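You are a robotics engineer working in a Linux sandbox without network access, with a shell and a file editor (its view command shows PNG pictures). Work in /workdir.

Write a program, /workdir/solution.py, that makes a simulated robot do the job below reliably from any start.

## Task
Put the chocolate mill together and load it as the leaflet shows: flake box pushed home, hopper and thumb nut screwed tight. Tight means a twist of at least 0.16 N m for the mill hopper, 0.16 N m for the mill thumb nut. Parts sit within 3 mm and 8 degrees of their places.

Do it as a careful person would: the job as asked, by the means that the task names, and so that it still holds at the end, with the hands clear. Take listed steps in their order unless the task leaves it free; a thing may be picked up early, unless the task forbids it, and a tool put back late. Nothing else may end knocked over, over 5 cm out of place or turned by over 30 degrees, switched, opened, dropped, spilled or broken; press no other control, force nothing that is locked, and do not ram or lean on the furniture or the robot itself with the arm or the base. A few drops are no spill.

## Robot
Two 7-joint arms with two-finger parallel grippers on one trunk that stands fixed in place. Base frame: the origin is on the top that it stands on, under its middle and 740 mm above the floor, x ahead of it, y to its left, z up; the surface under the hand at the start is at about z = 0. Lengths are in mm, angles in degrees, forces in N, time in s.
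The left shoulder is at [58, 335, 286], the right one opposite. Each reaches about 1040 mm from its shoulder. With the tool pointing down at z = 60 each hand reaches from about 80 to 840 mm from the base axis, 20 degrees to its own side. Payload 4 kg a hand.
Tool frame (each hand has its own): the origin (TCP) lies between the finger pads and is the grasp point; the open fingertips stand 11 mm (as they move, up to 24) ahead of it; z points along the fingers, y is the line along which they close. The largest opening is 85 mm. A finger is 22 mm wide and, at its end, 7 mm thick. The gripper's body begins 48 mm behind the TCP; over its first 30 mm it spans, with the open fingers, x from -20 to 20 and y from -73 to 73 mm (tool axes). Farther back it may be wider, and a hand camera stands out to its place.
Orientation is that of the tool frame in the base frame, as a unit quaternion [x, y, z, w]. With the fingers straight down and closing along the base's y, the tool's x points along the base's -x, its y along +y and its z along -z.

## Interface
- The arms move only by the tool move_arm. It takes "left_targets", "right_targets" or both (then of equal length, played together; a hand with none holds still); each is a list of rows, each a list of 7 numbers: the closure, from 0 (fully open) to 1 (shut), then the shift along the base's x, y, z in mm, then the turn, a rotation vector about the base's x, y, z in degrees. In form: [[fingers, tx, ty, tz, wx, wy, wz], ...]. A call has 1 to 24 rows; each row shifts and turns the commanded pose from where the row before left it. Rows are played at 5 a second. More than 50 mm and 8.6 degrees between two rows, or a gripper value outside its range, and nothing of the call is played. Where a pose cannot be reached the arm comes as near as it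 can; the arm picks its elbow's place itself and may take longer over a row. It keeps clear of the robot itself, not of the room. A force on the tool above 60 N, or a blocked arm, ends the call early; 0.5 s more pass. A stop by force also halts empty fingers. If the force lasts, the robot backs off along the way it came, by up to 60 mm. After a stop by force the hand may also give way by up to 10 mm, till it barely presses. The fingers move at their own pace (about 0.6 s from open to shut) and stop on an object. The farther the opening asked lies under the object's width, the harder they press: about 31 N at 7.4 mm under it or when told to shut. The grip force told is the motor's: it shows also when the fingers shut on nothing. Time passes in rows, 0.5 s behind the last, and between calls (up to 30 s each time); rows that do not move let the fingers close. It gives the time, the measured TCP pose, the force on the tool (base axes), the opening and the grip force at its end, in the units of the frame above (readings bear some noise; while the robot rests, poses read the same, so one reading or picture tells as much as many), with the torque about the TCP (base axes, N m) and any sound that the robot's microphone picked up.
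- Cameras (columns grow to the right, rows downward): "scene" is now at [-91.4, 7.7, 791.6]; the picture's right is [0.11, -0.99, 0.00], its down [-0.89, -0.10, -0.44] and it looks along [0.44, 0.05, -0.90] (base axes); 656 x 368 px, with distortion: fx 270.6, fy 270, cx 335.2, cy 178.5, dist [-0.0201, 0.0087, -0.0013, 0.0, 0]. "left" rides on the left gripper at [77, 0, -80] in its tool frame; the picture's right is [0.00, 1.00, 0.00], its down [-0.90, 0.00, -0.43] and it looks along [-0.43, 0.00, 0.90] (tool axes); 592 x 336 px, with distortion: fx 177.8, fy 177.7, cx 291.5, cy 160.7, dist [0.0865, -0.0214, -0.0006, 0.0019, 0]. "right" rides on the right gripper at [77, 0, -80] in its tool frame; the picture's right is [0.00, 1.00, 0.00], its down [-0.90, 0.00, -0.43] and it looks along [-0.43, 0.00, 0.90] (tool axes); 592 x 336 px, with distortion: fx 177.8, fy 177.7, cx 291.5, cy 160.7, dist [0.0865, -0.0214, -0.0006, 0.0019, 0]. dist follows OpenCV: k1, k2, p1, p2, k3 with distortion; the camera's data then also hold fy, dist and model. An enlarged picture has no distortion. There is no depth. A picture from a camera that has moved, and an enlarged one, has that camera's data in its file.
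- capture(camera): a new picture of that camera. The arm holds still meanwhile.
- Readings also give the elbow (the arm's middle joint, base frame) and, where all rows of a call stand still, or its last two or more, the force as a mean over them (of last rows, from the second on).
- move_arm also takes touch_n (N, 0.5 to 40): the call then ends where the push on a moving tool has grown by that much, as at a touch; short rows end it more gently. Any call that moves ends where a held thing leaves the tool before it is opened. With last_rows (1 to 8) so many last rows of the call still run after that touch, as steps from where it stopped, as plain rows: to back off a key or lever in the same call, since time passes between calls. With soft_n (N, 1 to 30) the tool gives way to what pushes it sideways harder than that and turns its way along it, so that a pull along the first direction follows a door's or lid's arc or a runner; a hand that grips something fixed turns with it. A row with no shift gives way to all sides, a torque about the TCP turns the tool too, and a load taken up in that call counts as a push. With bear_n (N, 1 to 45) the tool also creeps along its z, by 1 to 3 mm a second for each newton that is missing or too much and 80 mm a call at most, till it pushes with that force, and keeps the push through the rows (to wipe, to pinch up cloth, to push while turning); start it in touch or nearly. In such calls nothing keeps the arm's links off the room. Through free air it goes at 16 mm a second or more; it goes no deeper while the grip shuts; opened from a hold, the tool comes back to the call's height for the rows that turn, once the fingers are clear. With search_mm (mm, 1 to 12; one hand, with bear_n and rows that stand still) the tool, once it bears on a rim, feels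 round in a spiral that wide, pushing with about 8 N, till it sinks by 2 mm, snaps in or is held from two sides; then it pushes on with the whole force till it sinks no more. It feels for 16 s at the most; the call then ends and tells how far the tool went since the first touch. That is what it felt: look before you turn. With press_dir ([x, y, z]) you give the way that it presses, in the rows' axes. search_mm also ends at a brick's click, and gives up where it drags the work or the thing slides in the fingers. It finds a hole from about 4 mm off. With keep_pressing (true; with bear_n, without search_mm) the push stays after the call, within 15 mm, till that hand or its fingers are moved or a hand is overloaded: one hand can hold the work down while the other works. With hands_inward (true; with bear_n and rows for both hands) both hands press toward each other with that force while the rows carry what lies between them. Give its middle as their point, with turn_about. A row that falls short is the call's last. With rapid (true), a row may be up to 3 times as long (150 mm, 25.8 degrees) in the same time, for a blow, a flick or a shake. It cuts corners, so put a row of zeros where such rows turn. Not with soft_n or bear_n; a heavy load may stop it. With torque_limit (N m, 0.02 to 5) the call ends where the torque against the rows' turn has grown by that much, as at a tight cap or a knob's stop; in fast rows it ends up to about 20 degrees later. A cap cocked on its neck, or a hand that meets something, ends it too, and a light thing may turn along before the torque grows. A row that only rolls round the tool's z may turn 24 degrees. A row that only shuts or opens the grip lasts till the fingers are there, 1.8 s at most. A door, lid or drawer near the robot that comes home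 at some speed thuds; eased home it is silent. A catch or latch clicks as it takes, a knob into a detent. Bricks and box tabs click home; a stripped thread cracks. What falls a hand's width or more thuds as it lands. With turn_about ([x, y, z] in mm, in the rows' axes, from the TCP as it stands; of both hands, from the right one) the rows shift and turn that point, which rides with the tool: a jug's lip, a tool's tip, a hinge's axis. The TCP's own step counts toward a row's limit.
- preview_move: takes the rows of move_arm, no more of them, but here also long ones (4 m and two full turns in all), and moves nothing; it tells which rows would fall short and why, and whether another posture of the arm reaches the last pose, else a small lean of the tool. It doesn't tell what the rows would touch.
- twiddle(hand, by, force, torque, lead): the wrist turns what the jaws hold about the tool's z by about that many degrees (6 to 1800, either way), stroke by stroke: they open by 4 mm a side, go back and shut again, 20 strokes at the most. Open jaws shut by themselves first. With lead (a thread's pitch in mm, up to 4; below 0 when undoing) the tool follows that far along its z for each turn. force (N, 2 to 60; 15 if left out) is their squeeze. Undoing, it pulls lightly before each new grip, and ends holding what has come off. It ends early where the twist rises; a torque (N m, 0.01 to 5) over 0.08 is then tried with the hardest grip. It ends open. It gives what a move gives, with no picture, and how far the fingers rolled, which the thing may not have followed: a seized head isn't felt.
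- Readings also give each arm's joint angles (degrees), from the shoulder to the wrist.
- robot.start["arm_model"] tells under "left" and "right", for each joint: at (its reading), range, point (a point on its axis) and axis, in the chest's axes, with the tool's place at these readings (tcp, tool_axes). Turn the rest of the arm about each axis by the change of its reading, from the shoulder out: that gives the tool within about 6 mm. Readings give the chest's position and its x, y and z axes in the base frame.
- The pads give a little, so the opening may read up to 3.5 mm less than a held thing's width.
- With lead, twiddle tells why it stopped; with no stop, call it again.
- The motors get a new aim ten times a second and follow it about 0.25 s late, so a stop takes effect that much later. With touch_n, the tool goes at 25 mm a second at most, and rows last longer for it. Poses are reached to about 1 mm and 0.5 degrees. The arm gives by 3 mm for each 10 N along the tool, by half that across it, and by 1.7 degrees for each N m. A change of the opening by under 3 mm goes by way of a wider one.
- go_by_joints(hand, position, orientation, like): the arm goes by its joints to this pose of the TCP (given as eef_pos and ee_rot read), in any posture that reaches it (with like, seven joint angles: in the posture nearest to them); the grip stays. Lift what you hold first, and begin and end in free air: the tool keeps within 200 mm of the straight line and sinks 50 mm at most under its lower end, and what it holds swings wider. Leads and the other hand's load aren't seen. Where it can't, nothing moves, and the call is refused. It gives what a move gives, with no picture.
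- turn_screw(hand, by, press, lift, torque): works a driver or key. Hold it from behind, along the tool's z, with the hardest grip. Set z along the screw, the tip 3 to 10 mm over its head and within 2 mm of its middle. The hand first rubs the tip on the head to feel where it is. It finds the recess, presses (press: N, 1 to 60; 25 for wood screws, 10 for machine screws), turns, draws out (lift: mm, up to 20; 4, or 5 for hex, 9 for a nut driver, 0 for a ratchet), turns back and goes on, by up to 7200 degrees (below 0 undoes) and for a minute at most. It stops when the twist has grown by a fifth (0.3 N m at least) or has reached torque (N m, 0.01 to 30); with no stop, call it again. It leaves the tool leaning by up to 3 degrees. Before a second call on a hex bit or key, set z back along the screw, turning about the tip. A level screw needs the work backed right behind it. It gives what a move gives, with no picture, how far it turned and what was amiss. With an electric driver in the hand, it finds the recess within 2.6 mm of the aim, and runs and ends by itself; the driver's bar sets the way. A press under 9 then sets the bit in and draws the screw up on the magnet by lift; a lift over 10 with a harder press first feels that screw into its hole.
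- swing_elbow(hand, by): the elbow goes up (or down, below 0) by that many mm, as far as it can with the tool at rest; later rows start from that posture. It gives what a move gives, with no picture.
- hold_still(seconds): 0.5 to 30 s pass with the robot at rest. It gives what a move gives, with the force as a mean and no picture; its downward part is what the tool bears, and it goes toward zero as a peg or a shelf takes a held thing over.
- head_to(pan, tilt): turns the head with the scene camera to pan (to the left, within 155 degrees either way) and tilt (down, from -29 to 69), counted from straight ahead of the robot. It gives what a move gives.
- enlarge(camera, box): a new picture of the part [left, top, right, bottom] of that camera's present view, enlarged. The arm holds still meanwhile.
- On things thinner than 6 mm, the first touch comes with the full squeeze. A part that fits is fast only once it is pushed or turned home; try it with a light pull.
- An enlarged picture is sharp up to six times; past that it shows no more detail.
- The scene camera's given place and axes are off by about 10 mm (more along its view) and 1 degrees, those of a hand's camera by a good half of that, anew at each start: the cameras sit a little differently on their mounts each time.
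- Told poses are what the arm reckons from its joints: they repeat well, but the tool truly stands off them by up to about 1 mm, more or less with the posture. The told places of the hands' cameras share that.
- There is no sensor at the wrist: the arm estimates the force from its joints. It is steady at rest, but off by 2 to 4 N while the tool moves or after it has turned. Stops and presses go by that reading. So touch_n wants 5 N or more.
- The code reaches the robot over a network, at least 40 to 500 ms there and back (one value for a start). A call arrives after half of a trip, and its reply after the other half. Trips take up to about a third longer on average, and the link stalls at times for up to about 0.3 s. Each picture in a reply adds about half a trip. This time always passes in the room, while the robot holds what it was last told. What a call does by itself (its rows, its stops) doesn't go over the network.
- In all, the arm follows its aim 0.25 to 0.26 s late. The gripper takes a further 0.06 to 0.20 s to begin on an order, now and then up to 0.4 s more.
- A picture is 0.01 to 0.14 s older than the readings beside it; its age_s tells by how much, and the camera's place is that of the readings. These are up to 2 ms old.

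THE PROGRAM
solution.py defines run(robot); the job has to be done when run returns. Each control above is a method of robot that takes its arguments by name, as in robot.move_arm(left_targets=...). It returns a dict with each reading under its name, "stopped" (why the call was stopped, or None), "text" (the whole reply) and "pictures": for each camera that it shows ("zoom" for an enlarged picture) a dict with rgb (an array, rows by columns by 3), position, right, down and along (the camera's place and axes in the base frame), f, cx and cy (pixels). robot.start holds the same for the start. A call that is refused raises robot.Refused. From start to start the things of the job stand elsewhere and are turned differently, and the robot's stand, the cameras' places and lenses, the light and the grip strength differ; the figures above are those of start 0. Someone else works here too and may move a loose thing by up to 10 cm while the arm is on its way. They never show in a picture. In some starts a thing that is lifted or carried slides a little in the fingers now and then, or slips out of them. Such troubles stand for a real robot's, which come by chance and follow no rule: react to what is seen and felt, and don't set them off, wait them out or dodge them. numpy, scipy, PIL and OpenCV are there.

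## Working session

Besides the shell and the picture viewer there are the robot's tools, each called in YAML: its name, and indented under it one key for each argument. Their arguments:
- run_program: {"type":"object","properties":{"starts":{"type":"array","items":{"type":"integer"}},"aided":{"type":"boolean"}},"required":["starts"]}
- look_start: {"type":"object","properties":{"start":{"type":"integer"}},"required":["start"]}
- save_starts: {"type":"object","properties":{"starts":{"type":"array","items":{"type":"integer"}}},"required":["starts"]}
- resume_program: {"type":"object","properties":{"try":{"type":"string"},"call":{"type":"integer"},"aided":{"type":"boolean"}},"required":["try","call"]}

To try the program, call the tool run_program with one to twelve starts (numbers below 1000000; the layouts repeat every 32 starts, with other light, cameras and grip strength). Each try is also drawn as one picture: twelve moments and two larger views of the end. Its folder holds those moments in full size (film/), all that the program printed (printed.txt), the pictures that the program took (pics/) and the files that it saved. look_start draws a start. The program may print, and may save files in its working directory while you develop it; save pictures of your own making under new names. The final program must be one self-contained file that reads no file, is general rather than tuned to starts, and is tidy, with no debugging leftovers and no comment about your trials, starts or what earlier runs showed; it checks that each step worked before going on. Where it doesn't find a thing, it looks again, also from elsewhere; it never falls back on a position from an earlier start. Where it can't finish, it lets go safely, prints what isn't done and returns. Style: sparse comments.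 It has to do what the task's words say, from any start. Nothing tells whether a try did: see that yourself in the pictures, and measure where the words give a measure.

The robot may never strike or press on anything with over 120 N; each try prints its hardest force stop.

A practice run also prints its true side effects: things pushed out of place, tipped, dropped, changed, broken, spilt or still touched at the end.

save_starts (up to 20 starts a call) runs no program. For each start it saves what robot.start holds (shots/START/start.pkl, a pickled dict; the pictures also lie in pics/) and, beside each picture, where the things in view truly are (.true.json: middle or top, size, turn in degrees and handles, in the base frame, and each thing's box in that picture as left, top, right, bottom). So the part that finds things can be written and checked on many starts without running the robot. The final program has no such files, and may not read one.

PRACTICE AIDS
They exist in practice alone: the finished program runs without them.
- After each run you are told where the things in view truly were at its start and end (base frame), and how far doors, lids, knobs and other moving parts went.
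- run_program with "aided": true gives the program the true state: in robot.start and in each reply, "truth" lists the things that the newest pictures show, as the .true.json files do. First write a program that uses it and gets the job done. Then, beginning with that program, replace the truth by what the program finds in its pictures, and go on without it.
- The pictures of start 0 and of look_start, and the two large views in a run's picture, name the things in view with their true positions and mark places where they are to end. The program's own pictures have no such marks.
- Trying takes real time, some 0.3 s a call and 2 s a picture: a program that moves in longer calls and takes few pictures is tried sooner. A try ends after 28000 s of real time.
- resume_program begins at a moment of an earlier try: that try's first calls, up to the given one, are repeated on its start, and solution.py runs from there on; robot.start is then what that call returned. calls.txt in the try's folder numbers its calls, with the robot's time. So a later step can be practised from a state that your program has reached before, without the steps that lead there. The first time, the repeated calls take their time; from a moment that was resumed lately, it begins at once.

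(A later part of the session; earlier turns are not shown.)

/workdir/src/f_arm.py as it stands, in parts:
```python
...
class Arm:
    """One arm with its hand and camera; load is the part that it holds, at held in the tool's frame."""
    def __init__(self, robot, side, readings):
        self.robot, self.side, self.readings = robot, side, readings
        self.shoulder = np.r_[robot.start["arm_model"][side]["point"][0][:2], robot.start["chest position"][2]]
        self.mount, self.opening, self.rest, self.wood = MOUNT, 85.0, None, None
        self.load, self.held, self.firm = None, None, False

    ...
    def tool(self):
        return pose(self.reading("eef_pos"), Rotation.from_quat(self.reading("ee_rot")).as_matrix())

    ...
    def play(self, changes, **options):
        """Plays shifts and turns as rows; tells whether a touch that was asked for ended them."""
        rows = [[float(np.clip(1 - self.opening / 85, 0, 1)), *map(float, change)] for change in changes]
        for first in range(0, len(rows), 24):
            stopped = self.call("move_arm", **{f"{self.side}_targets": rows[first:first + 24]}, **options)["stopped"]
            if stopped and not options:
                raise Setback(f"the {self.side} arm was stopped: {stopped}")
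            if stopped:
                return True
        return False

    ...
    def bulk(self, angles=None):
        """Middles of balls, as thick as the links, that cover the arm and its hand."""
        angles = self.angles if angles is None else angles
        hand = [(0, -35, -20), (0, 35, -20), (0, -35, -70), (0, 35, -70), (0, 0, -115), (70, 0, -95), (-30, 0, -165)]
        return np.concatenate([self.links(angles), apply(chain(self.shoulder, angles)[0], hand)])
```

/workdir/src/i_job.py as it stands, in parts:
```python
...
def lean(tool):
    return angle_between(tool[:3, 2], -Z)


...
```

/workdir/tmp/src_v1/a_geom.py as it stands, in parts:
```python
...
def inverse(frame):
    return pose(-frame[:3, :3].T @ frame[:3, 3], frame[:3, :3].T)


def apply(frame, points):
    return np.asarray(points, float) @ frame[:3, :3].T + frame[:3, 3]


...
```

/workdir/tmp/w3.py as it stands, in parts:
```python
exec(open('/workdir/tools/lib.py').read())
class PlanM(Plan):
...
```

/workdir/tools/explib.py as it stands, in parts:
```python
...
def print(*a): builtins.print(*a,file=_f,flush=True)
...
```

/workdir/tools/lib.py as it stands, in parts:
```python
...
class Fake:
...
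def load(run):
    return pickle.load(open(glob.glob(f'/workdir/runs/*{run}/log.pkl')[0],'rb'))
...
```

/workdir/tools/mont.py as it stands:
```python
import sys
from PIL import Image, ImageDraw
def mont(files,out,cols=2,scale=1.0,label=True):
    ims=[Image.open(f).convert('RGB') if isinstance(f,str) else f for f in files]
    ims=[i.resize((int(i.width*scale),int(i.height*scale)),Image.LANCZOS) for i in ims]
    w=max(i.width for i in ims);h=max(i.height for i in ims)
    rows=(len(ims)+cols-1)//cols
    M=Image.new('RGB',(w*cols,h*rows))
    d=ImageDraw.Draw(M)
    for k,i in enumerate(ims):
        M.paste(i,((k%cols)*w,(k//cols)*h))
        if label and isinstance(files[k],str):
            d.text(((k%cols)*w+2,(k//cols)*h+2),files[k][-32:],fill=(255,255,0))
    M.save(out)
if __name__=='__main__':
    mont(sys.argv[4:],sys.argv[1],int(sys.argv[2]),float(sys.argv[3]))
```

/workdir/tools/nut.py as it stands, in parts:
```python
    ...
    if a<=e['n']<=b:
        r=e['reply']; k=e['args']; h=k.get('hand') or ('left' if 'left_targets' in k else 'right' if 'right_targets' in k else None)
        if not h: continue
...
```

run_program:
  starts: [26,27,29,30,31,7,1067,1073,2007,2010,2011,2013]
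  aided: true

```text
start 26: the program ran to its end; ended at 855 s after 324 calls; force stops 0; side effects: none; picture: runs/034_start26/film.png
truly, at the start (base frame, mm): chocolate mill base middle [325.0, -38.0, 77.0], turned 156.0 degrees; mill flake box middle [374.0, 175.0, 26.0], turned 26.0 degrees; grating disc middle [241.0, 314.0, 17.0], turned -167.0 degrees; white chocolate wheel middle [376.0, -189.0, 13.0], turned 93.0 degrees; mill press plate middle [162.0, -246.0, 26.0], turned 80.0 degrees; mill crank middle [174.0, -455.0, 22.0], turned 34.0 degrees; mill hopper middle [366.0, 350.0, 28.0], turned 174.0 degrees; mill thumb nut middle [327.0, -372.0, 16.0], turned 43.0 degrees; chocolate mill leaflet middle [551.0, -142.0, 133.0], turned -95.0 degrees; marble disc board middle [275.0, 222.0, 4.0], turned -78.0 degrees; marble crank board middle [282.0, -317.0, 4.0], turned -124.0 degrees
truly, at the end (base frame, mm): chocolate mill base middle [325.0, -39.0, 77.0], turned 156.0 degrees; mill flake box middle [321.0, -46.0, 34.0], turned 156.0 degrees; grating disc middle [316.0, -59.0, 71.0], turned 161.0 degrees; white chocolate wheel middle [316.0, -59.0, 77.0], turned 92.0 degrees; mill press plate middle [316.0, -60.0, 116.0], turned 66.0 degrees; mill crank middle [289.0, -47.0, 151.0], turned 155.0 degrees; mill hopper middle [316.0, -59.0, 88.0], turned 106.0 degrees; mill thumb nut middle [316.0, -59.0, 151.0], turned 120.0 degrees
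press plate: the left hand fell short of its goal
press plate: it lies otherwise than it seemed
The mill is assembled and loaded.
real 1346 cpu 94 began 06:06:20

start 27: the program ran to its end; ended at 872 s after 366 calls; force stops 0; side effects: none; picture: runs/034_start27/film.png
truly, at the start (base frame, mm): chocolate mill base middle [392.0, 244.0, 77.0], turned -99.0 degrees; mill flake box middle [273.0, 427.0, 26.0], turned -175.0 degrees; grating disc middle [193.0, 229.0, 9.0], turned 161.0 degrees; white chocolate wheel middle [423.0, 31.0, 21.0], turned -8.0 degrees; mill press plate middle [323.0, -42.0, 34.0], turned -116.0 degrees; mill crank middle [172.0, -107.0, 22.0], turned 10.0 degrees; mill hopper middle [551.0, 462.0, 24.0], turned 138.0 degrees; mill thumb nut middle [486.0, -68.0, 13.0], turned 40.0 degrees; chocolate mill leaflet middle [626.0, 108.0, 133.0], turned -89.0 degrees; marble crank board middle [379.0, -74.0, 4.0], turned -84.0 degrees; marble disc board middle [343.0, 453.0, 4.0], turned -95.0 degrees
truly, at the end (base frame, mm): chocolate mill base middle [392.0, 244.0, 77.0], turned -99.0 degrees; mill flake box middle [400.0, 242.0, 34.0], turned -99.0 degrees; grating disc middle [414.0, 241.0, 71.0], turned 136.0 degrees; mill press plate middle [414.0, 241.0, 116.0], turned -99.0 degrees; mill crank middle [409.0, 211.0, 151.0], turned -101.0 degrees; mill hopper middle [414.0, 240.0, 88.0], turned 116.0 degrees; mill thumb nut middle [414.0, 240.0, 151.0], turned -167.0 degrees
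truly, parts that move: kettle lid turns from 0 (shut) to 82 (open) degrees: -0 at the start, -0 to -0 on the way, -0 at the end
press plate: it is no longer where it was
crank: it slipped out of the fingers
crank: it slipped out of the fingers
The mill is assembled and loaded.
real 1331 cpu 78 began 06:06:19

start 29: the program ran to its end; ended at 779 s after 341 calls; force stops 0; side effects: none; picture: runs/034_start29/film.png
truly, at the start (base frame, mm): chocolate mill base middle [385.0, 174.0, 77.0], turned -96.0 degrees; mill flake box middle [396.0, 371.0, 26.0], turned 91.0 degrees; grating disc middle [174.0, 200.0, 9.0], turned 100.0 degrees; white chocolate wheel middle [223.0, -216.0, 13.0], turned 49.0 degrees; mill press plate middle [182.0, 43.0, 30.0], turned -107.0 degrees; mill crank middle [414.0, -143.0, 13.0], turned -110.0 degrees; mill hopper middle [272.0, 435.0, 32.0], turned -140.0 degrees; mill thumb nut middle [262.0, -123.0, 16.0], turned -149.0 degrees; marble crank board middle [283.0, -67.0, 4.0], turned -100.0 degrees; marble disc board middle [292.0, 425.0, 4.0], turned -83.0 degrees; chocolate mill leaflet middle [626.0, 220.0, 133.0], turned -92.0 degrees
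truly, at the end (base frame, mm): chocolate mill base middle [385.0, 174.0, 77.0], turned -96.0 degrees; mill flake box middle [393.0, 173.0, 34.0], turned -96.0 degrees; grating disc middle [407.0, 173.0, 71.0], turned 77.0 degrees; mill press plate middle [408.0, 173.0, 116.0], turned -96.0 degrees; mill crank middle [404.0, 142.0, 151.0], turned -97.0 degrees; mill hopper middle [407.0, 172.0, 88.0], turned 143.0 degrees; mill thumb nut middle [407.0, 172.0, 151.0], turned -140.0 degrees
The mill is assembled and loaded.
real 1164 cpu 60 began 06:06:41

start 30: the program ran to its end; ended at 208 s after 159 calls; force stops 0; side effects: mill drawer is still touched; picture: runs/034_start30/film.png
truly, at the start (base frame, mm): chocolate mill base middle [333.0, -120.0, 77.0], turned 93.0 degrees; mill flake box middle [131.0, 78.0, 18.0], turned -50.0 degrees; grating disc middle [409.0, 368.0, 9.0], turned -64.0 degrees; white chocolate wheel middle [263.0, 0.0, 13.0], turned 152.0 degrees; mill press plate middle [301.0, -353.0, 34.0], turned -16.0 degrees; mill crank middle [615.0, -343.0, 22.0], turned -127.0 degrees; mill hopper middle [409.0, 181.0, 32.0], turned 72.0 degrees; mill thumb nut middle [387.0, -524.0, 8.0], turned 42.0 degrees; chocolate mill leaflet middle [598.0, -37.0, 133.0], turned -95.0 degrees; marble disc board middle [333.0, 152.0, 4.0], turned -91.0 degrees; marble crank board middle [313.0, -329.0, 4.0], turned -91.0 degrees
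truly, at the end (base frame, mm): chocolate mill base middle [333.0, -120.0, 77.0], turned 93.0 degrees; mill flake box middle [314.0, -508.0, 661.0], turned -125.0 degrees; grating disc middle [409.0, 368.0, 9.0], turned -64.0 degrees; white chocolate wheel middle [263.0, 0.0, 13.0], turned 152.0 degrees; mill press plate middle [301.0, -353.0, 34.0], turned -16.0 degrees; mill crank middle [615.0, -343.0, 22.0], turned -127.0 degrees; mill hopper middle [409.0, 181.0, 32.0], turned 72.0 degrees; mill thumb nut middle [387.0, -524.0, 8.0], turned 42.0 degrees
flake box: the right hand fell short of its goal
flake box: the right hand fell short of its goal
flake box: the right hand fell short of its goal
flake box: the right hand fell short of its goal
flake box: the right hand fell short of its goal
flake box: the right hand fell short of its goal
flake box: the right hand fell short of its goal
flake box: the right hand fell short of its goal
flake box: the right hand fell short of its goal
flake box: the right hand fell short of its goal
flake box: the right hand fell short of its goal
flake box: the right hand fell short of its goal
flake box: the right hand fell short of its goal
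flake box: the right hand fell short of its goal
flake box: the right hand fell short of its goal
flake box: the right hand fell short of its goal
flake box: the right hand fell short of its goal
flake box: the right hand fell short of its goal
flake box: the right hand fell short of its goal
flake box: the right hand fell short of its goal
flake box: the right hand fell short of its goal
flake box: the right hand fell short of its goal
flake box: the right hand fell short of its goal
flake box: the right hand fell short of its goal
flake box: the right hand fell short of its goal
flake box: the right hand fell short of its goal
flake box: the right hand fell short of its goal
flake box: the right hand fell short of its goal
flake box: the right hand fell short of its goal
flake box: the right hand fell short of its goal
flake box: the right hand fell short of its goal
flake box: the right hand fell short of its goal
flake box: the right hand fell short of its goal
flake box: the right hand fell short of its goal
flake box: the right hand fell short of its goal
flake box: the right hand fell short of its goal
flake box: the right hand fell short of its goal
flake box: the right hand fell short of its goal
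flake box: the right hand fell short of its goal
flake box: the right hand fell short of its goal
flake box: the right hand fell short of its goal
flake box: the right hand fell short of its goal
flake box: the right hand fell short of its goal
Not fitted: flake box, grating disc, hopper, chocolate wheel, press plate, crank, thumb nut
real 353 cpu 45 began 06:07:14

start 31: the program ran to its end; ended at 783 s after 330 calls; force stops 0; side effects: none; picture: runs/034_start31/film.png
truly, at the start (base frame, mm): chocolate mill base middle [332.0, -200.0, 77.0], turned -90.0 degrees; mill flake box middle [159.0, 167.0, 24.0], turned 52.0 degrees; grating disc middle [388.0, -28.0, 9.0], turned 162.0 degrees; white chocolate wheel middle [222.0, -417.0, 21.0], turned -132.0 degrees; mill press plate middle [164.0, -247.0, 26.0], turned -174.0 degrees; mill crank middle [267.0, -44.0, 22.0], turned 180.0 degrees; mill hopper middle [167.0, -148.0, 24.0], turned 20.0 degrees; chocolate mill leaflet middle [580.0, -184.0, 133.0], turned -89.0 degrees; marble crank board middle [306.0, -400.0, 4.0], turned -88.0 degrees; marble disc board middle [270.0, 145.0, 4.0], turned -96.0 degrees
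truly, at the end (base frame, mm): chocolate mill base middle [332.0, -200.0, 77.0], turned -90.0 degrees; mill flake box middle [340.0, -200.0, 34.0], turned -90.0 degrees; grating disc middle [354.0, -200.0, 71.0], turned 142.0 degrees; white chocolate wheel middle [354.0, -199.0, 77.0], turned -93.0 degrees; mill press plate middle [355.0, -199.0, 116.0], turned -91.0 degrees; mill crank middle [354.0, -230.0, 151.0], turned -92.0 degrees; mill hopper middle [354.0, -200.0, 88.0], turned 35.0 degrees; mill thumb nut middle [354.0, -200.0, 151.0], turned 16.0 degrees
flake box: it caught on its way in
The mill is assembled and loaded.
real 1213 cpu 65 began 06:06:20

start 7: the program ran to its end; ended at 1269 s after 512 calls; force stops 0; side effects: none; picture: runs/034_start7/film.png
truly, at the start (base frame, mm): chocolate mill base middle [227.0, -196.0, 77.0], turned -162.0 degrees; mill flake box middle [187.0, -35.0, 18.0], turned -84.0 degrees; grating disc middle [15.0, 136.0, 9.0], turned -179.0 degrees; white chocolate wheel middle [371.0, -463.0, 17.0], turned -75.0 degrees; mill crank middle [274.0, -533.0, 27.0], turned 169.0 degrees; mill hopper middle [288.0, 273.0, 30.0], turned -173.0 degrees; chocolate mill leaflet middle [471.0, -202.0, 133.0], turned -90.0 degrees; marble crank board middle [249.0, -421.0, 4.0], turned -90.0 degrees
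truly, at the end (base frame, mm): chocolate mill base middle [227.0, -196.0, 77.0], turned -162.0 degrees; mill flake box middle [229.0, -204.0, 34.0], turned -162.0 degrees; grating disc middle [234.0, -217.0, 71.0], turned 110.0 degrees; white chocolate wheel middle [234.0, -218.0, 77.0], turned 33.0 degrees; mill press plate middle [235.0, -217.0, 116.0], turned -161.0 degrees; mill crank middle [206.0, -227.0, 151.0], turned -162.0 degrees; mill hopper middle [234.0, -217.0, 88.0], turned -152.0 degrees; mill thumb nut middle [234.0, -217.0, 151.0], turned 177.0 degrees
flake box: it slipped out of the fingers
grating disc: the left arm finds no clear way
grating disc: the right hand fell short of its goal
grating disc: the right hand fell short of its goal
grating disc: the left arm finds no clear way
grating disc: the right arm finds no clear way
grating disc: it is no longer where it was
crank: it slipped out of the fingers
crank: it is no longer where it was
crank: the right arm finds no clear way
crank: the right arm finds no clear way
crank: the right arm finds no clear way
crank: it slipped out of the fingers
The mill is assembled and loaded.
real 1804 cpu 236 began 06:07:14

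start 1067: the program ran to its end; ended at 771 s after 298 calls; force stops 0; side effects: none; picture: runs/034_start1067/film.png
truly, at the start (base frame, mm): chocolate mill base middle [244.0, 172.0, 77.0], turned 77.0 degrees; mill flake box middle [446.0, 252.0, 18.0], turned 87.0 degrees; grating disc middle [649.0, 502.0, 9.0], turned 54.0 degrees; white chocolate wheel middle [525.0, -194.0, 13.0], turned -136.0 degrees; mill press plate middle [414.0, -233.0, 26.0], turned -126.0 degrees; mill crank middle [189.0, -44.0, 22.0], turned 72.0 degrees; mill thumb nut middle [383.0, 340.0, 8.0], turned -119.0 degrees; marble crank board middle [368.0, -64.0, 4.0], turned -90.0 degrees; chocolate mill leaflet middle [623.0, 146.0, 133.0], turned -91.0 degrees; marble disc board middle [248.0, 491.0, 4.0], turned -86.0 degrees
truly, at the end (base frame, mm): chocolate mill base middle [244.0, 171.0, 77.0], turned 77.0 degrees; mill flake box middle [236.0, 174.0, 34.0], turned 77.0 degrees; grating disc middle [222.0, 177.0, 71.0], turned -53.0 degrees; white chocolate wheel middle [222.0, 177.0, 77.0], turned -69.0 degrees; mill press plate middle [222.0, 176.0, 116.0], turned -104.0 degrees; mill crank middle [229.0, 206.0, 151.0], turned 75.0 degrees; mill hopper middle [222.0, 177.0, 88.0], turned 22.0 degrees; mill thumb nut middle [222.0, 177.0, 151.0], turned -157.0 degrees
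The mill is assembled and loaded.
real 1238 cpu 54 began 06:06:19

start 1073: the program ran to its end; ended at 575 s after 252 calls; force stops 0; side effects: none; picture: runs/034_start1073/film.png
truly, at the start (base frame, mm): chocolate mill base middle [325.0, -70.0, 77.0], turned -92.0 degrees; mill flake box middle [293.0, -211.0, 18.0], turned -78.0 degrees; grating disc middle [259.0, 287.0, 9.0], turned 95.0 degrees; white chocolate wheel middle [401.0, -207.0, 13.0], turned 22.0 degrees; mill press plate middle [399.0, -354.0, 34.0], turned 58.0 degrees; mill crank middle [491.0, -505.0, 22.0], turned 58.0 degrees; mill hopper middle [147.0, -18.0, 24.0], turned -145.0 degrees; mill thumb nut middle [246.0, -569.0, 8.0], turned -56.0 degrees; chocolate mill leaflet middle [577.0, -174.0, 133.0], turned -90.0 degrees; marble disc board middle [318.0, 121.0, 4.0], turned -90.0 degrees; marble crank board middle [317.0, -414.0, 4.0], turned -90.0 degrees
truly, at the end (base frame, mm): chocolate mill base middle [325.0, -71.0, 77.0], turned -93.0 degrees; mill flake box middle [333.0, -71.0, 34.0], turned -93.0 degrees; grating disc middle [347.0, -71.0, 71.0], turned 80.0 degrees; white chocolate wheel middle [388.0, -193.0, 13.0], turned 29.0 degrees; mill press plate middle [399.0, -354.0, 34.0], turned 58.0 degrees; mill crank middle [491.0, -505.0, 22.0], turned 58.0 degrees; mill hopper middle [347.0, -72.0, 88.0], turned -120.0 degrees; mill thumb nut middle [246.0, -569.0, 8.0], turned -56.0 degrees
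grating disc: it slipped out of the fingers
chocolate wheel: it slipped out of the fingers
chocolate wheel: it slipped out of the fingers
chocolate wheel: no hand can get at it
chocolate wheel: no hand can get at it
chocolate wheel: no hand can get at it
chocolate wheel: no hand can get at it
chocolate wheel: no hand can get at it
chocolate wheel: no hand can get at it
chocolate wheel: no hand can get at it
chocolate wheel: no hand can get at it
chocolate wheel: no hand can get at it
chocolate wheel: no hand can get at it
chocolate wheel: no hand can get at it
chocolate wheel: no hand can get at it
chocolate wheel: no hand can get at it
chocolate wheel: no hand can get at it
chocolate wheel: no hand can get at it
chocolate wheel: no hand can get at it
chocolate wheel: no hand can get at it
chocolate wheel: no hand can get at it
Not fitted: chocolate wheel, press plate, crank, thumb nut
real 950 cpu 239 began 06:07:09

start 2007: the program ran to its end; ended at 726 s after 311 calls; force stops 0; side effects: none; picture: runs/034_start2007/film.png
truly, at the start (base frame, mm): chocolate mill base middle [340.0, -52.0, 77.0], turned 82.0 degrees; mill flake box middle [274.0, 278.0, 26.0], turned -142.0 degrees; grating disc middle [180.0, 82.0, 9.0], turned 180.0 degrees; white chocolate wheel middle [170.0, -102.0, 13.0], turned -140.0 degrees; mill press plate middle [204.0, -424.0, 29.0], turned -79.0 degrees; mill crank middle [315.0, -471.0, 24.0], turned -153.0 degrees; mill hopper middle [391.0, 264.0, 32.0], turned 0.0 degrees; mill thumb nut middle [191.0, -182.0, 8.0], turned -1.0 degrees; chocolate mill leaflet middle [555.0, -117.0, 133.0], turned -88.0 degrees; marble disc board middle [294.0, 239.0, 4.0], turned -95.0 degrees; marble crank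 board middle [312.0, -344.0, 4.0], turned -78.0 degrees
truly, at the end (base frame, mm): chocolate mill base middle [297.0, -44.0, 77.0], turned 82.0 degrees; mill flake box middle [289.0, -43.0, 34.0], turned 82.0 degrees; grating disc middle [274.0, -41.0, 71.0], turned -180.0 degrees; mill press plate middle [275.0, -42.0, 116.0], turned -97.0 degrees; mill crank middle [279.0, -12.0, 151.0], turned 81.0 degrees; mill hopper middle [275.0, -41.0, 88.0], turned -38.0 degrees; mill thumb nut middle [275.0, -41.0, 151.0], turned 20.0 degrees
crank: it slipped out of the fingers
The mill is assembled and loaded.
real 1115 cpu 66 began 06:06:46

start 2010: the program ran to its end; ended at 754 s after 329 calls; force stops 0; side effects: none; picture: runs/034_start2010/film.png
truly, at the start (base frame, mm): chocolate mill base middle [325.0, -38.0, 77.0], turned 156.0 degrees; mill flake box middle [374.0, 175.0, 26.0], turned 26.0 degrees; grating disc middle [241.0, 314.0, 17.0], turned -167.0 degrees; white chocolate wheel middle [376.0, -189.0, 13.0], turned 93.0 degrees; mill press plate middle [162.0, -246.0, 26.0], turned 80.0 degrees; mill crank middle [174.0, -455.0, 22.0], turned 34.0 degrees; mill hopper middle [366.0, 350.0, 28.0], turned 174.0 degrees; mill thumb nut middle [327.0, -372.0, 16.0], turned 43.0 degrees; chocolate mill leaflet middle [551.0, -142.0, 133.0], turned -95.0 degrees; marble disc board middle [275.0, 222.0, 4.0], turned -78.0 degrees; marble crank board middle [282.0, -317.0, 4.0], turned -124.0 degrees
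truly, at the end (base frame, mm): chocolate mill base middle [325.0, -39.0, 77.0], turned 156.0 degrees; mill flake box middle [322.0, -46.0, 34.0], turned 156.0 degrees; grating disc middle [316.0, -60.0, 71.0], turned 164.0 degrees; white chocolate wheel middle [315.0, -60.0, 77.0], turned 96.0 degrees; mill press plate middle [317.0, -60.0, 116.0], turned 65.0 degrees; mill crank middle [289.0, -46.0, 151.0], turned 154.0 degrees; mill hopper middle [316.0, -59.0, 88.0], turned 107.0 degrees; mill thumb nut middle [316.0, -59.0, 151.0], turned 94.0 degrees
chocolate wheel: the fingers met something on their way
press plate: it lies otherwise than it seemed
The mill is assembled and loaded.
real 1147 cpu 76 began 06:07:06

start 2011: the program ran to its end; ended at 682 s after 282 calls; force stops 0; side effects: none; picture: runs/034_start2011/film.png
truly, at the start (base frame, mm): chocolate mill base middle [392.0, 244.0, 77.0], turned -99.0 degrees; mill flake box middle [273.0, 427.0, 26.0], turned -175.0 degrees; grating disc middle [193.0, 229.0, 9.0], turned 161.0 degrees; white chocolate wheel middle [423.0, 31.0, 21.0], turned -8.0 degrees; mill press plate middle [323.0, -42.0, 34.0], turned -116.0 degrees; mill crank middle [172.0, -107.0, 22.0], turned 10.0 degrees; mill hopper middle [551.0, 462.0, 24.0], turned 138.0 degrees; mill thumb nut middle [486.0, -68.0, 13.0], turned 40.0 degrees; marble disc board middle [343.0, 453.0, 4.0], turned -95.0 degrees; marble crank board middle [379.0, -74.0, 4.0], turned -84.0 degrees; chocolate mill leaflet middle [626.0, 108.0, 133.0], turned -89.0 degrees
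truly, at the end (base frame, mm): chocolate mill base middle [392.0, 243.0, 77.0], turned -99.0 degrees; mill flake box middle [400.0, 241.0, 34.0], turned -99.0 degrees; grating disc middle [414.0, 240.0, 71.0], turned 150.0 degrees; mill press plate middle [414.0, 240.0, 116.0], turned -100.0 degrees; mill crank middle [408.0, 211.0, 151.0], turned -102.0 degrees; mill hopper middle [414.0, 240.0, 88.0], turned 113.0 degrees; mill thumb nut middle [414.0, 240.0, 151.0], turned -31.0 degrees
The mill is assembled and loaded.
real 1055 cpu 49 began 06:06:44

start 2013: the program ran to its end; ended at 734 s after 326 calls; force stops 0; side effects: none; picture: runs/034_start2013/film.png
truly, at the start (base frame, mm): chocolate mill base middle [385.0, 174.0, 77.0], turned -96.0 degrees; mill flake box middle [396.0, 371.0, 26.0], turned 91.0 degrees; grating disc middle [174.0, 200.0, 9.0], turned 100.0 degrees; white chocolate wheel middle [223.0, -216.0, 13.0], turned 49.0 degrees; mill press plate middle [182.0, 43.0, 30.0], turned -107.0 degrees; mill crank middle [414.0, -143.0, 13.0], turned -110.0 degrees; mill hopper middle [272.0, 435.0, 32.0], turned -140.0 degrees; mill thumb nut middle [262.0, -123.0, 16.0], turned -149.0 degrees; marble disc board middle [292.0, 425.0, 4.0], turned -83.0 degrees; marble crank board middle [283.0, -67.0, 4.0], turned -100.0 degrees; chocolate mill leaflet middle [626.0, 220.0, 133.0], turned -92.0 degrees
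truly, at the end (base frame, mm): chocolate mill base middle [385.0, 174.0, 77.0], turned -96.0 degrees; mill flake box middle [393.0, 173.0, 34.0], turned -96.0 degrees; grating disc middle [407.0, 173.0, 71.0], turned 77.0 degrees; white chocolate wheel middle [406.0, 172.0, 77.0], turned 107.0 degrees; mill press plate middle [408.0, 173.0, 116.0], turned -96.0 degrees; mill crank middle [404.0, 143.0, 151.0], turned -97.0 degrees; mill hopper middle [407.0, 172.0, 88.0], turned 172.0 degrees; mill thumb nut middle [407.0, 172.0, 151.0], turned -149.0 degrees
hopper: it is no longer where it was
The mill is assembled and loaded.
real 1138 cpu 69 began 06:06:46
```

```bash
cd /workdir && grep -n "SETBACK" runs/034_start30/out.txt | head -3; n=$(grep -n "SETBACK" runs/034_start30/out.txt | head -1 | cut -d: -f1); sed -n "$((n-14)),$((n+6))p" runs/034_start30/out.txt | cut -c1-330; grep walls runs/034_start30/out.txt
```

```text
114: 163.2 SETBACK flake box the right hand fell short of its goal
116: 164.0 SETBACK flake box the right hand fell short of its goal
118: 164.9 SETBACK flake box the right hand fell short of its goal
 145.7    # 101 move r 6  [131.3, 79.1, 170.0] F [-0.1, -2.8, -0.5] Mz -0.04 w 85.10 0.10 J [50, 30, -44, 104, 25, 56, -19] 
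 145.7 pin flake box [139.54  84.09   1.  ] yaw -49.5 tilt 0.9 0.74
 145.7 GRIP flake box right 57 -0.70 [154.23  97.1   33.78] yaw 40.5 tilt 179.1
 150.3    # 104 move r 6  [152.8, 97.8, 83.4] F [-0.4, -4.2, -1.4] Mz -0.14 w 85.10 0.00 J [62, 37, -25, 106, 23, 42, -58] 
 150.3 measure flake box [138.83  84.99   0.  ] yaw -49.6 tilt 0.0 [-0.71  0.9  -1.    0.06  0.92 -0.06] 0.71 0.71
 151.9    # 106 move r 3  [154.5, 98.0, 70.5] F [-0.4, -4.1, -0.9] Mz -0.11 w 70.10 0.00 J [61, 39, -24, 106, 23, 41, -58] 
 154.1    # 107 move r 8 {'touch_n': 7} [153.6, 98.2, 33.3] F [1.5, 1.0, 0.9] Mz 0.17 w 70.10 0.00 J [63, 42, -22, 107, 26, 35, -60] 
 155.7    # 108 move r 1  [153.5, 98.0, 32.1] F [1.4, 0.8, 0.3] Mz 0.13 w 70.10 0.00 J [63, 42, -22, 107, 26, 35, -60] 
 156.5    # 109 move r 1  [153.6, 98.0, 32.3] F [1.9, -0.1, 0.4] Mz 0.12 w 70.10 0.10 J [63, 42, -22, 107, 26, 35, -60] 
 158.0    # 110 move r 1  [153.6, 98.0, 32.4] F [1.9, 0.0, 0.3] Mz 0.16 w 57.30 24.80 J [63, 42, -22, 107, 26, 35, -60] 
 160.0    # 111 move r 7  [154.5, 98.0, 137.2] F [0.9, 0.0, 0.4] Mz 0.04 w 57.30 24.90 J [58, 32, -29, 102, 20, 50, -55] 
 162.1    # 112 move r 7  [158.8, 225.5, 134.7] F [0.7, 0.1, 0.6] Mz 0.19 w 57.30 24.70 J [61, 49, -38, 74, 30, 67, -13] ['right hand out of reach, approached as far as the arm can: row 7 (row 7: the arm would meet the other arm; sho']
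 162.1 load flake box [-1.22 -0.3   0.55  0.51 -0.68 -0.24] 0.59 (0, 0, 0)
 163.2    # 114 move r 1  [159.0, 225.4, 135.7] F [1.5, 0.4, 0.3] Mz 0.17 w 57.30 24.90 J [61, 49, -38, 74, 30, 67, -13] ['right hand out of reach, approached as far as the arm can: row 1 (row 1: the arm would meet the other arm; sho']
 163.2 SETBACK flake box the right hand fell short of its goal
 164.0    # 115 move r 1  [159.0, 225.4, 135.6] F [1.6, 0.7, 0.6] Mz 0.17 w 57.30 24.50 J [61, 49, -38, 74, 30, 67, -13] ['right hand out of reach, approached as far as the arm can: row 1 (row 1: the arm would meet the other arm; sho']
 164.0 SETBACK flake box the right hand fell short of its goal
 164.9    # 116 move r 1  [159.0, 225.4, 135.6] F [1.9, 0.7, 0.5] Mz 0.15 w 57.30 24.80 J [61, 49, -38, 74, 30, 67, -13] ['right hand out of reach, approached as far as the arm can: row 1 (row 1: the arm would meet the other arm; sho']
 164.9 SETBACK flake box the right hand fell short of its goal
 165.8    # 117 move r 1  [159.0, 225.4, 135.6] F [2.2, 0.4, 0.3] Mz 0.19 w 57.30 24.20 J [61, 49, -38, 74, 30, 67, -13] ['right hand out of reach, approached as far as the arm can: row 1 (row 1: the arm would meet the other arm; sho']
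 165.8 SETBACK flake box the right hand fell short of its goal
  17.8 walls [675, 505, 735] [array([ 306.27, -315.87]), array([324.9 , 159.22])]
```

```bash
cd /workdir && grep -v "   #" runs/034_start1073/out.txt | grep -n "wheel" | head -40 | cut -c1-220; ls runs/034_start1073/film | tail -3; ls runs/034_start1073/pics | tail -3
```

```text
23:  66.5 leads chocolate wheel [(0.84, [414.0, -200.0]), (0.84, [413.0, -200.0]), (0.23, [226.0, -42.0]), (0.21, [258.0, 8.0]), (0.2, [226.0, -97.0])]
24:  66.5 pin chocolate wheel [ 398.19 -204.76    5.69] yaw -0.2 tilt 0.9 0.87
65: 315.3 pin chocolate wheel [ 400.78 -207.62   -0.77] yaw -0.0 tilt 0.3 0.91
66: 315.3 GRIP chocolate wheel right 45.20 -0.60 [ 400.67 -207.82   38.96] yaw 15.0 tilt 179.7
67: 317.7 measure chocolate wheel [ 401.18 -207.27   -0.  ] yaw -0.0 tilt 0.0 [ 0.39  0.36 -0.12 -0.29  0.16 -0.  ] 0.91 0.91
68: 326.7 SETBACK chocolate wheel it slipped out of the fingers
69: 328.5 leads chocolate wheel [(0.95, [390.0, -196.0]), (0.95, [417.0, -203.0]), (0.4, [412.0, -113.0]), (0.34, [383.0, -146.0])]
70: 328.5 pin chocolate wheel [ 402.6  -206.72    0.27] yaw -0.1 tilt 1.1 0.93
71: 331.1 pin chocolate wheel [ 401.15 -208.98   -0.86] yaw 0.1 tilt 0.5 0.92
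72: 331.1 GRIP chocolate wheel right 45.20 -0.60 [ 401.12 -209.32   39.02] yaw 30.1 tilt 179.5
73: 333.5 measure chocolate wheel [ 401.57 -208.21   -0.  ] yaw 0.1 tilt 0.0 [ 0.41  0.78 -0.18 -0.49  0.06 -0.  ] 0.92 0.92
74: 344.3 SETBACK chocolate wheel it slipped out of the fingers
76: 345.6 SEAT chocolate wheel [-0.34  0.47 26.92 -0.19 -0.12 -0.03] 0.56
77: 345.6 SETBACK chocolate wheel no hand can get at it
79: 353.6 SEAT chocolate wheel [-0.39  0.35 26.69 -0.15 -0.09 -0.  ] 0.53
80: 353.6 SETBACK chocolate wheel no hand can get at it
82: 361.2 SEAT chocolate wheel [-0.35  0.35 27.02 -0.14 -0.1  -0.  ] 0.56
83: 361.2 SETBACK chocolate wheel no hand can get at it
85: 369.9 SEAT chocolate wheel [-0.33  0.45 26.72 -0.1  -0.08  0.01] 0.52
86: 369.9 SETBACK chocolate wheel no hand can get at it
88: 377.3 SEAT chocolate wheel [-0.24  0.46 26.73 -0.2  -0.01 -0.01] 0.55
89: 377.3 SETBACK chocolate wheel no hand can get at it
91: 390.5 SEAT chocolate wheel [-0.44  0.15 26.81 -0.   -0.14  0.01] 0.54
92: 390.5 SETBACK chocolate wheel no hand can get at it
94: 403.9 SEAT chocolate wheel [-0.61  0.8  28.61 -0.24 -0.11 -0.02] 0.55
95: 403.9 SETBACK chocolate wheel no hand can get at it
97: 417.1 SEAT chocolate wheel [-0.42  0.39 26.86 -0.15 -0.09 -0.01] 0.53
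98: 417.1 SETBACK chocolate wheel no hand can get at it
100: 430.7 SEAT chocolate wheel [-0.72  0.79 28.73 -0.21 -0.21  0.01] 0.55
101: 430.7 SETBACK chocolate wheel no hand can get at it
103: 444.2 SEAT chocolate wheel [-0.41  0.22 26.99 -0.03 -0.13  0.01] 0.53
104: 444.2 SETBACK chocolate wheel no hand can get at it
106: 458.4 SEAT chocolate wheel [-0.34  0.42 26.82 -0.13 -0.07 -0.01] 0.55
107: 458.4 SETBACK chocolate wheel no hand can get at it
109: 473.0 SEAT chocolate wheel [-0.44  0.33 26.85 -0.13 -0.12 -0.  ] 0.54
110: 473.0 SETBACK chocolate wheel no hand can get at it
112: 485.6 SEAT chocolate wheel [-0.29  0.45 26.8  -0.18 -0.05 -0.01] 0.55
113: 485.6 SETBACK chocolate wheel no hand can get at it
115: 498.3 SEAT chocolate wheel [-0.37  0.37 26.72 -0.08 -0.17  0.02] 0.52
117: 501.8 SEAT chocolate wheel [-0.58  0.11 27.16 -0.12 -0.17 -0.02] 0.55
09_370s.png
10_473s.png
11_575s.png
289_zoom.png
290_zoom.json
290_zoom.png
```

```bash
cd /workdir && cat > tools/meet.py <<'E'
exec(open('/workdir/tools/lib.py').read())
import re
out=[]
for f in sorted(glob.glob('/workdir/runs/*/out.txt')):
    if int(f.split('/')[-2][:3])<15: continue
    L=pickle.load(open(f.replace('out.txt','log.pkl'),'rb')); st=L[0]['reply']
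    for l in L:
        if l['kind']=='call' and l['name']=='move_arm':
            r=l['reply']; side='left' if 'left_targets' in l['args'] else 'right'
            m=[x for x in r['text'].split('\n') if 'out of reach' in x]
            out.append(dict(run=f.split('/')[-2],n=l['n'],side=side,why=m[0] if m else '',rd={k:v for k,v in r.items() if k.startswith(('left_','right_'))},
               st={k:st[k] for k in('arm_model','chest position')},rows=l['args'][side+'_targets']))
pickle.dump(out,open('/workdir/tmp/meet.pkl','wb'))
print(len(out)); print(collections.Counter(re.sub(r'[\d.]+','N',o['why'])[50:150] for o in out if o['why']).most_common(20))
E
python3 tools/meet.py; df -h /workdir | tail -1
```

```text
17733
[('arm can: row N (row N: the arm would meet the other arm; short by N mm and N degrees)', 48), ('rm can: row N (row N: the arm would meet the other arm; short by N mm and N degrees)', 41)]
/dev/vda        252G   12G   70G  15% /
```

```bash
cd /workdir && cat > tmp/m1.py <<'E'
exec(open('/workdir/tools/lib.py').read())
O=pickle.load(open('/workdir/tmp/meet.pkl','rb'))
seen=set()
for o in O:
    r=Fake(o['st']); A={s:Arm(r,s,o['rd']) for s in('left','right')}; a=A[o['side']]; b=A['left' if o['side']=='right' else 'right']
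    D=cdist(a.bulk(),b.bulk()); i,j=np.unravel_index(D.argmin(),D.shape)
    o['d']=D.min()
    if o['why'] or D.min()<108:
        key=(o['run'],tuple((a.tool[:3,3]//15).tolist()),bool(o['why']))
        if key in seen: continue
        seen.add(key)
        col=apply(inverse(a.tool),b.bulk()[j])
        print('MEET' if o['why'] else '  ok',o['run'],o['n'],o['side'][0],a.tool[:3,3].round(),'lean',round(lean(a.tool)),'d',round(D.min()),i,j,'col in tool',col.round(),'links',round(D[12:40].min()),np.unravel_index(D[:40].argmin(),D[:40].shape)[0],o['why'][-32:])
E
python3 tmp/m1.py | sort -s -k1,1 | cut -c1-200 | head -90
```

```text
  ok 019_start65 142 l [ 195. -336.  175.] lean 0 d 107 45 8 col in tool [ 90. 101. -79.] links 146 39 
  ok 019_start65 145 l [ 201. -335.   98.] lean 1 d 107 45 6 col in tool [ 95. 102. -94.] links 141 37 
  ok 019_start65 147 l [ 199. -335.   85.] lean 0 d 107 45 6 col in tool [  95.  101. -105.] links 140 38 
  ok 019_start65 149 l [ 200. -335.   46.] lean 0 d 108 45 4 col in tool [ 96. 103. -80.] links 142 38 
  ok 020_start74 65 r [123. 196. 283.] lean 0 d 94 45 12 col in tool [134.  82. -95.] links 153 39 
  ok 022_start97 153 l [ 198. -334.   96.] lean 0 d 105 45 6 col in tool [ 95. 101. -94.] links 140 39 
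  ok 022_start97 155 l [ 199. -335.   86.] lean 0 d 107 45 6 col in tool [  95.  101. -105.] links 139 36 
  ok 022_start97 156 l [ 199. -333.   46.] lean 0 d 105 45 4 col in tool [ 96. 100. -82.] links 139 34 
  ok 024_start26 183 l [ 200. -244.  281.] lean 0 d 103 45 12 col in tool [168. -31. -98.] links 175 39 
  ok 024_start26 208 l [ 163. -235.  342.] lean 1 d 76 45 13 col in tool [146.  11. -84.] links 150 39 
  ok 024_start26 213 l [ 152. -228.  280.] lean 0 d 70 45 12 col in tool [140.  17. -98.] links 141 39 
  ok 024_start26 215 l [ 165. -205.  280.] lean 0 d 107 45 12 col in tool [150.  72. -99.] links 167 39 
  ok 024_start26 224 l [ 163. -246.  115.] lean 0 d 104 40 4 col in tool [  72. -112.  -12.] links 130 38 
  ok 034_start26 196 l [ 163. -246.  276.] lean 0 d 106 41 9 col in tool [-76. 108. -10.] links 140 39 
  ok 034_start26 197 l [ 161. -247.  116.] lean 0 d 104 41 4 col in tool [-75. 107. -11.] links 130 38 
MEET 021_start71 113 r [ 30. 157. 176.] lean 15 d 110 45 8 col in tool [ 118. -101. -114.] links 120 29 hort by 35.0 mm and 0.0 degrees)
MEET 024_start26 182 l [ 163. -223.  147.] lean 0 d 105 45 8 col in tool [ 116.   93. -107.] links 149 39 hort by 39.0 mm and 1.0 degrees)
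MEET 024_start26 187 l [ 163. -246.  191.] lean 0 d 91 45 9 col in tool [ 97. -91. -95.] links 135 39 hort by 10.0 mm and 0.0 degrees)
MEET 024_start26 192 l [ 165. -228.  140.] lean 0 d 107 45 7 col in tool [109.  98. -82.] links 147 39 hort by 31.0 mm and 0.0 degrees)
MEET 024_start26 198 l [ 176. -248.  133.] lean 0 d 105 45 7 col in tool [  94. -106.  -90.] links 139 39 hort by 22.0 mm and 4.0 degrees)
MEET 024_start26 202 l [ 182. -253.  138.] lean 0 d 107 45 7 col in tool [  95. -108.  -85.] links 141 39 hort by 29.0 mm and 1.0 degrees)
MEET 024_start26 226 l [ 164. -246.  124.] lean 0 d 104 42 6 col in tool [  72. -112.  -67.] links 130 38 hort by 32.0 mm and 0.0 degrees)
MEET 034_start26 187 l [ 182. -252.  140.] lean 0 d 109 45 7 col in tool [  97. -107.  -83.] links 144 39 hort by 31.0 mm and 2.0 degrees)
MEET 034_start30 112 r [159. 226. 135.] lean 0 d 106 45 7 col in tool [ 101. -102.  -88.] links 141 39 short by 5.0 mm and 2.0 degrees)
MEET 034_start30 114 r [159. 225. 136.] lean 0 d 106 45 7 col in tool [ 101. -102.  -86.] links 141 39 short by 7.0 mm and 2.0 degrees)
MEET 034_start7 123 r [ 27. 155. 175.] lean 16 d 109 45 8 col in tool [ 120.  -99. -117.] links 121 29 hort by 35.0 mm and 0.0 degrees)
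```

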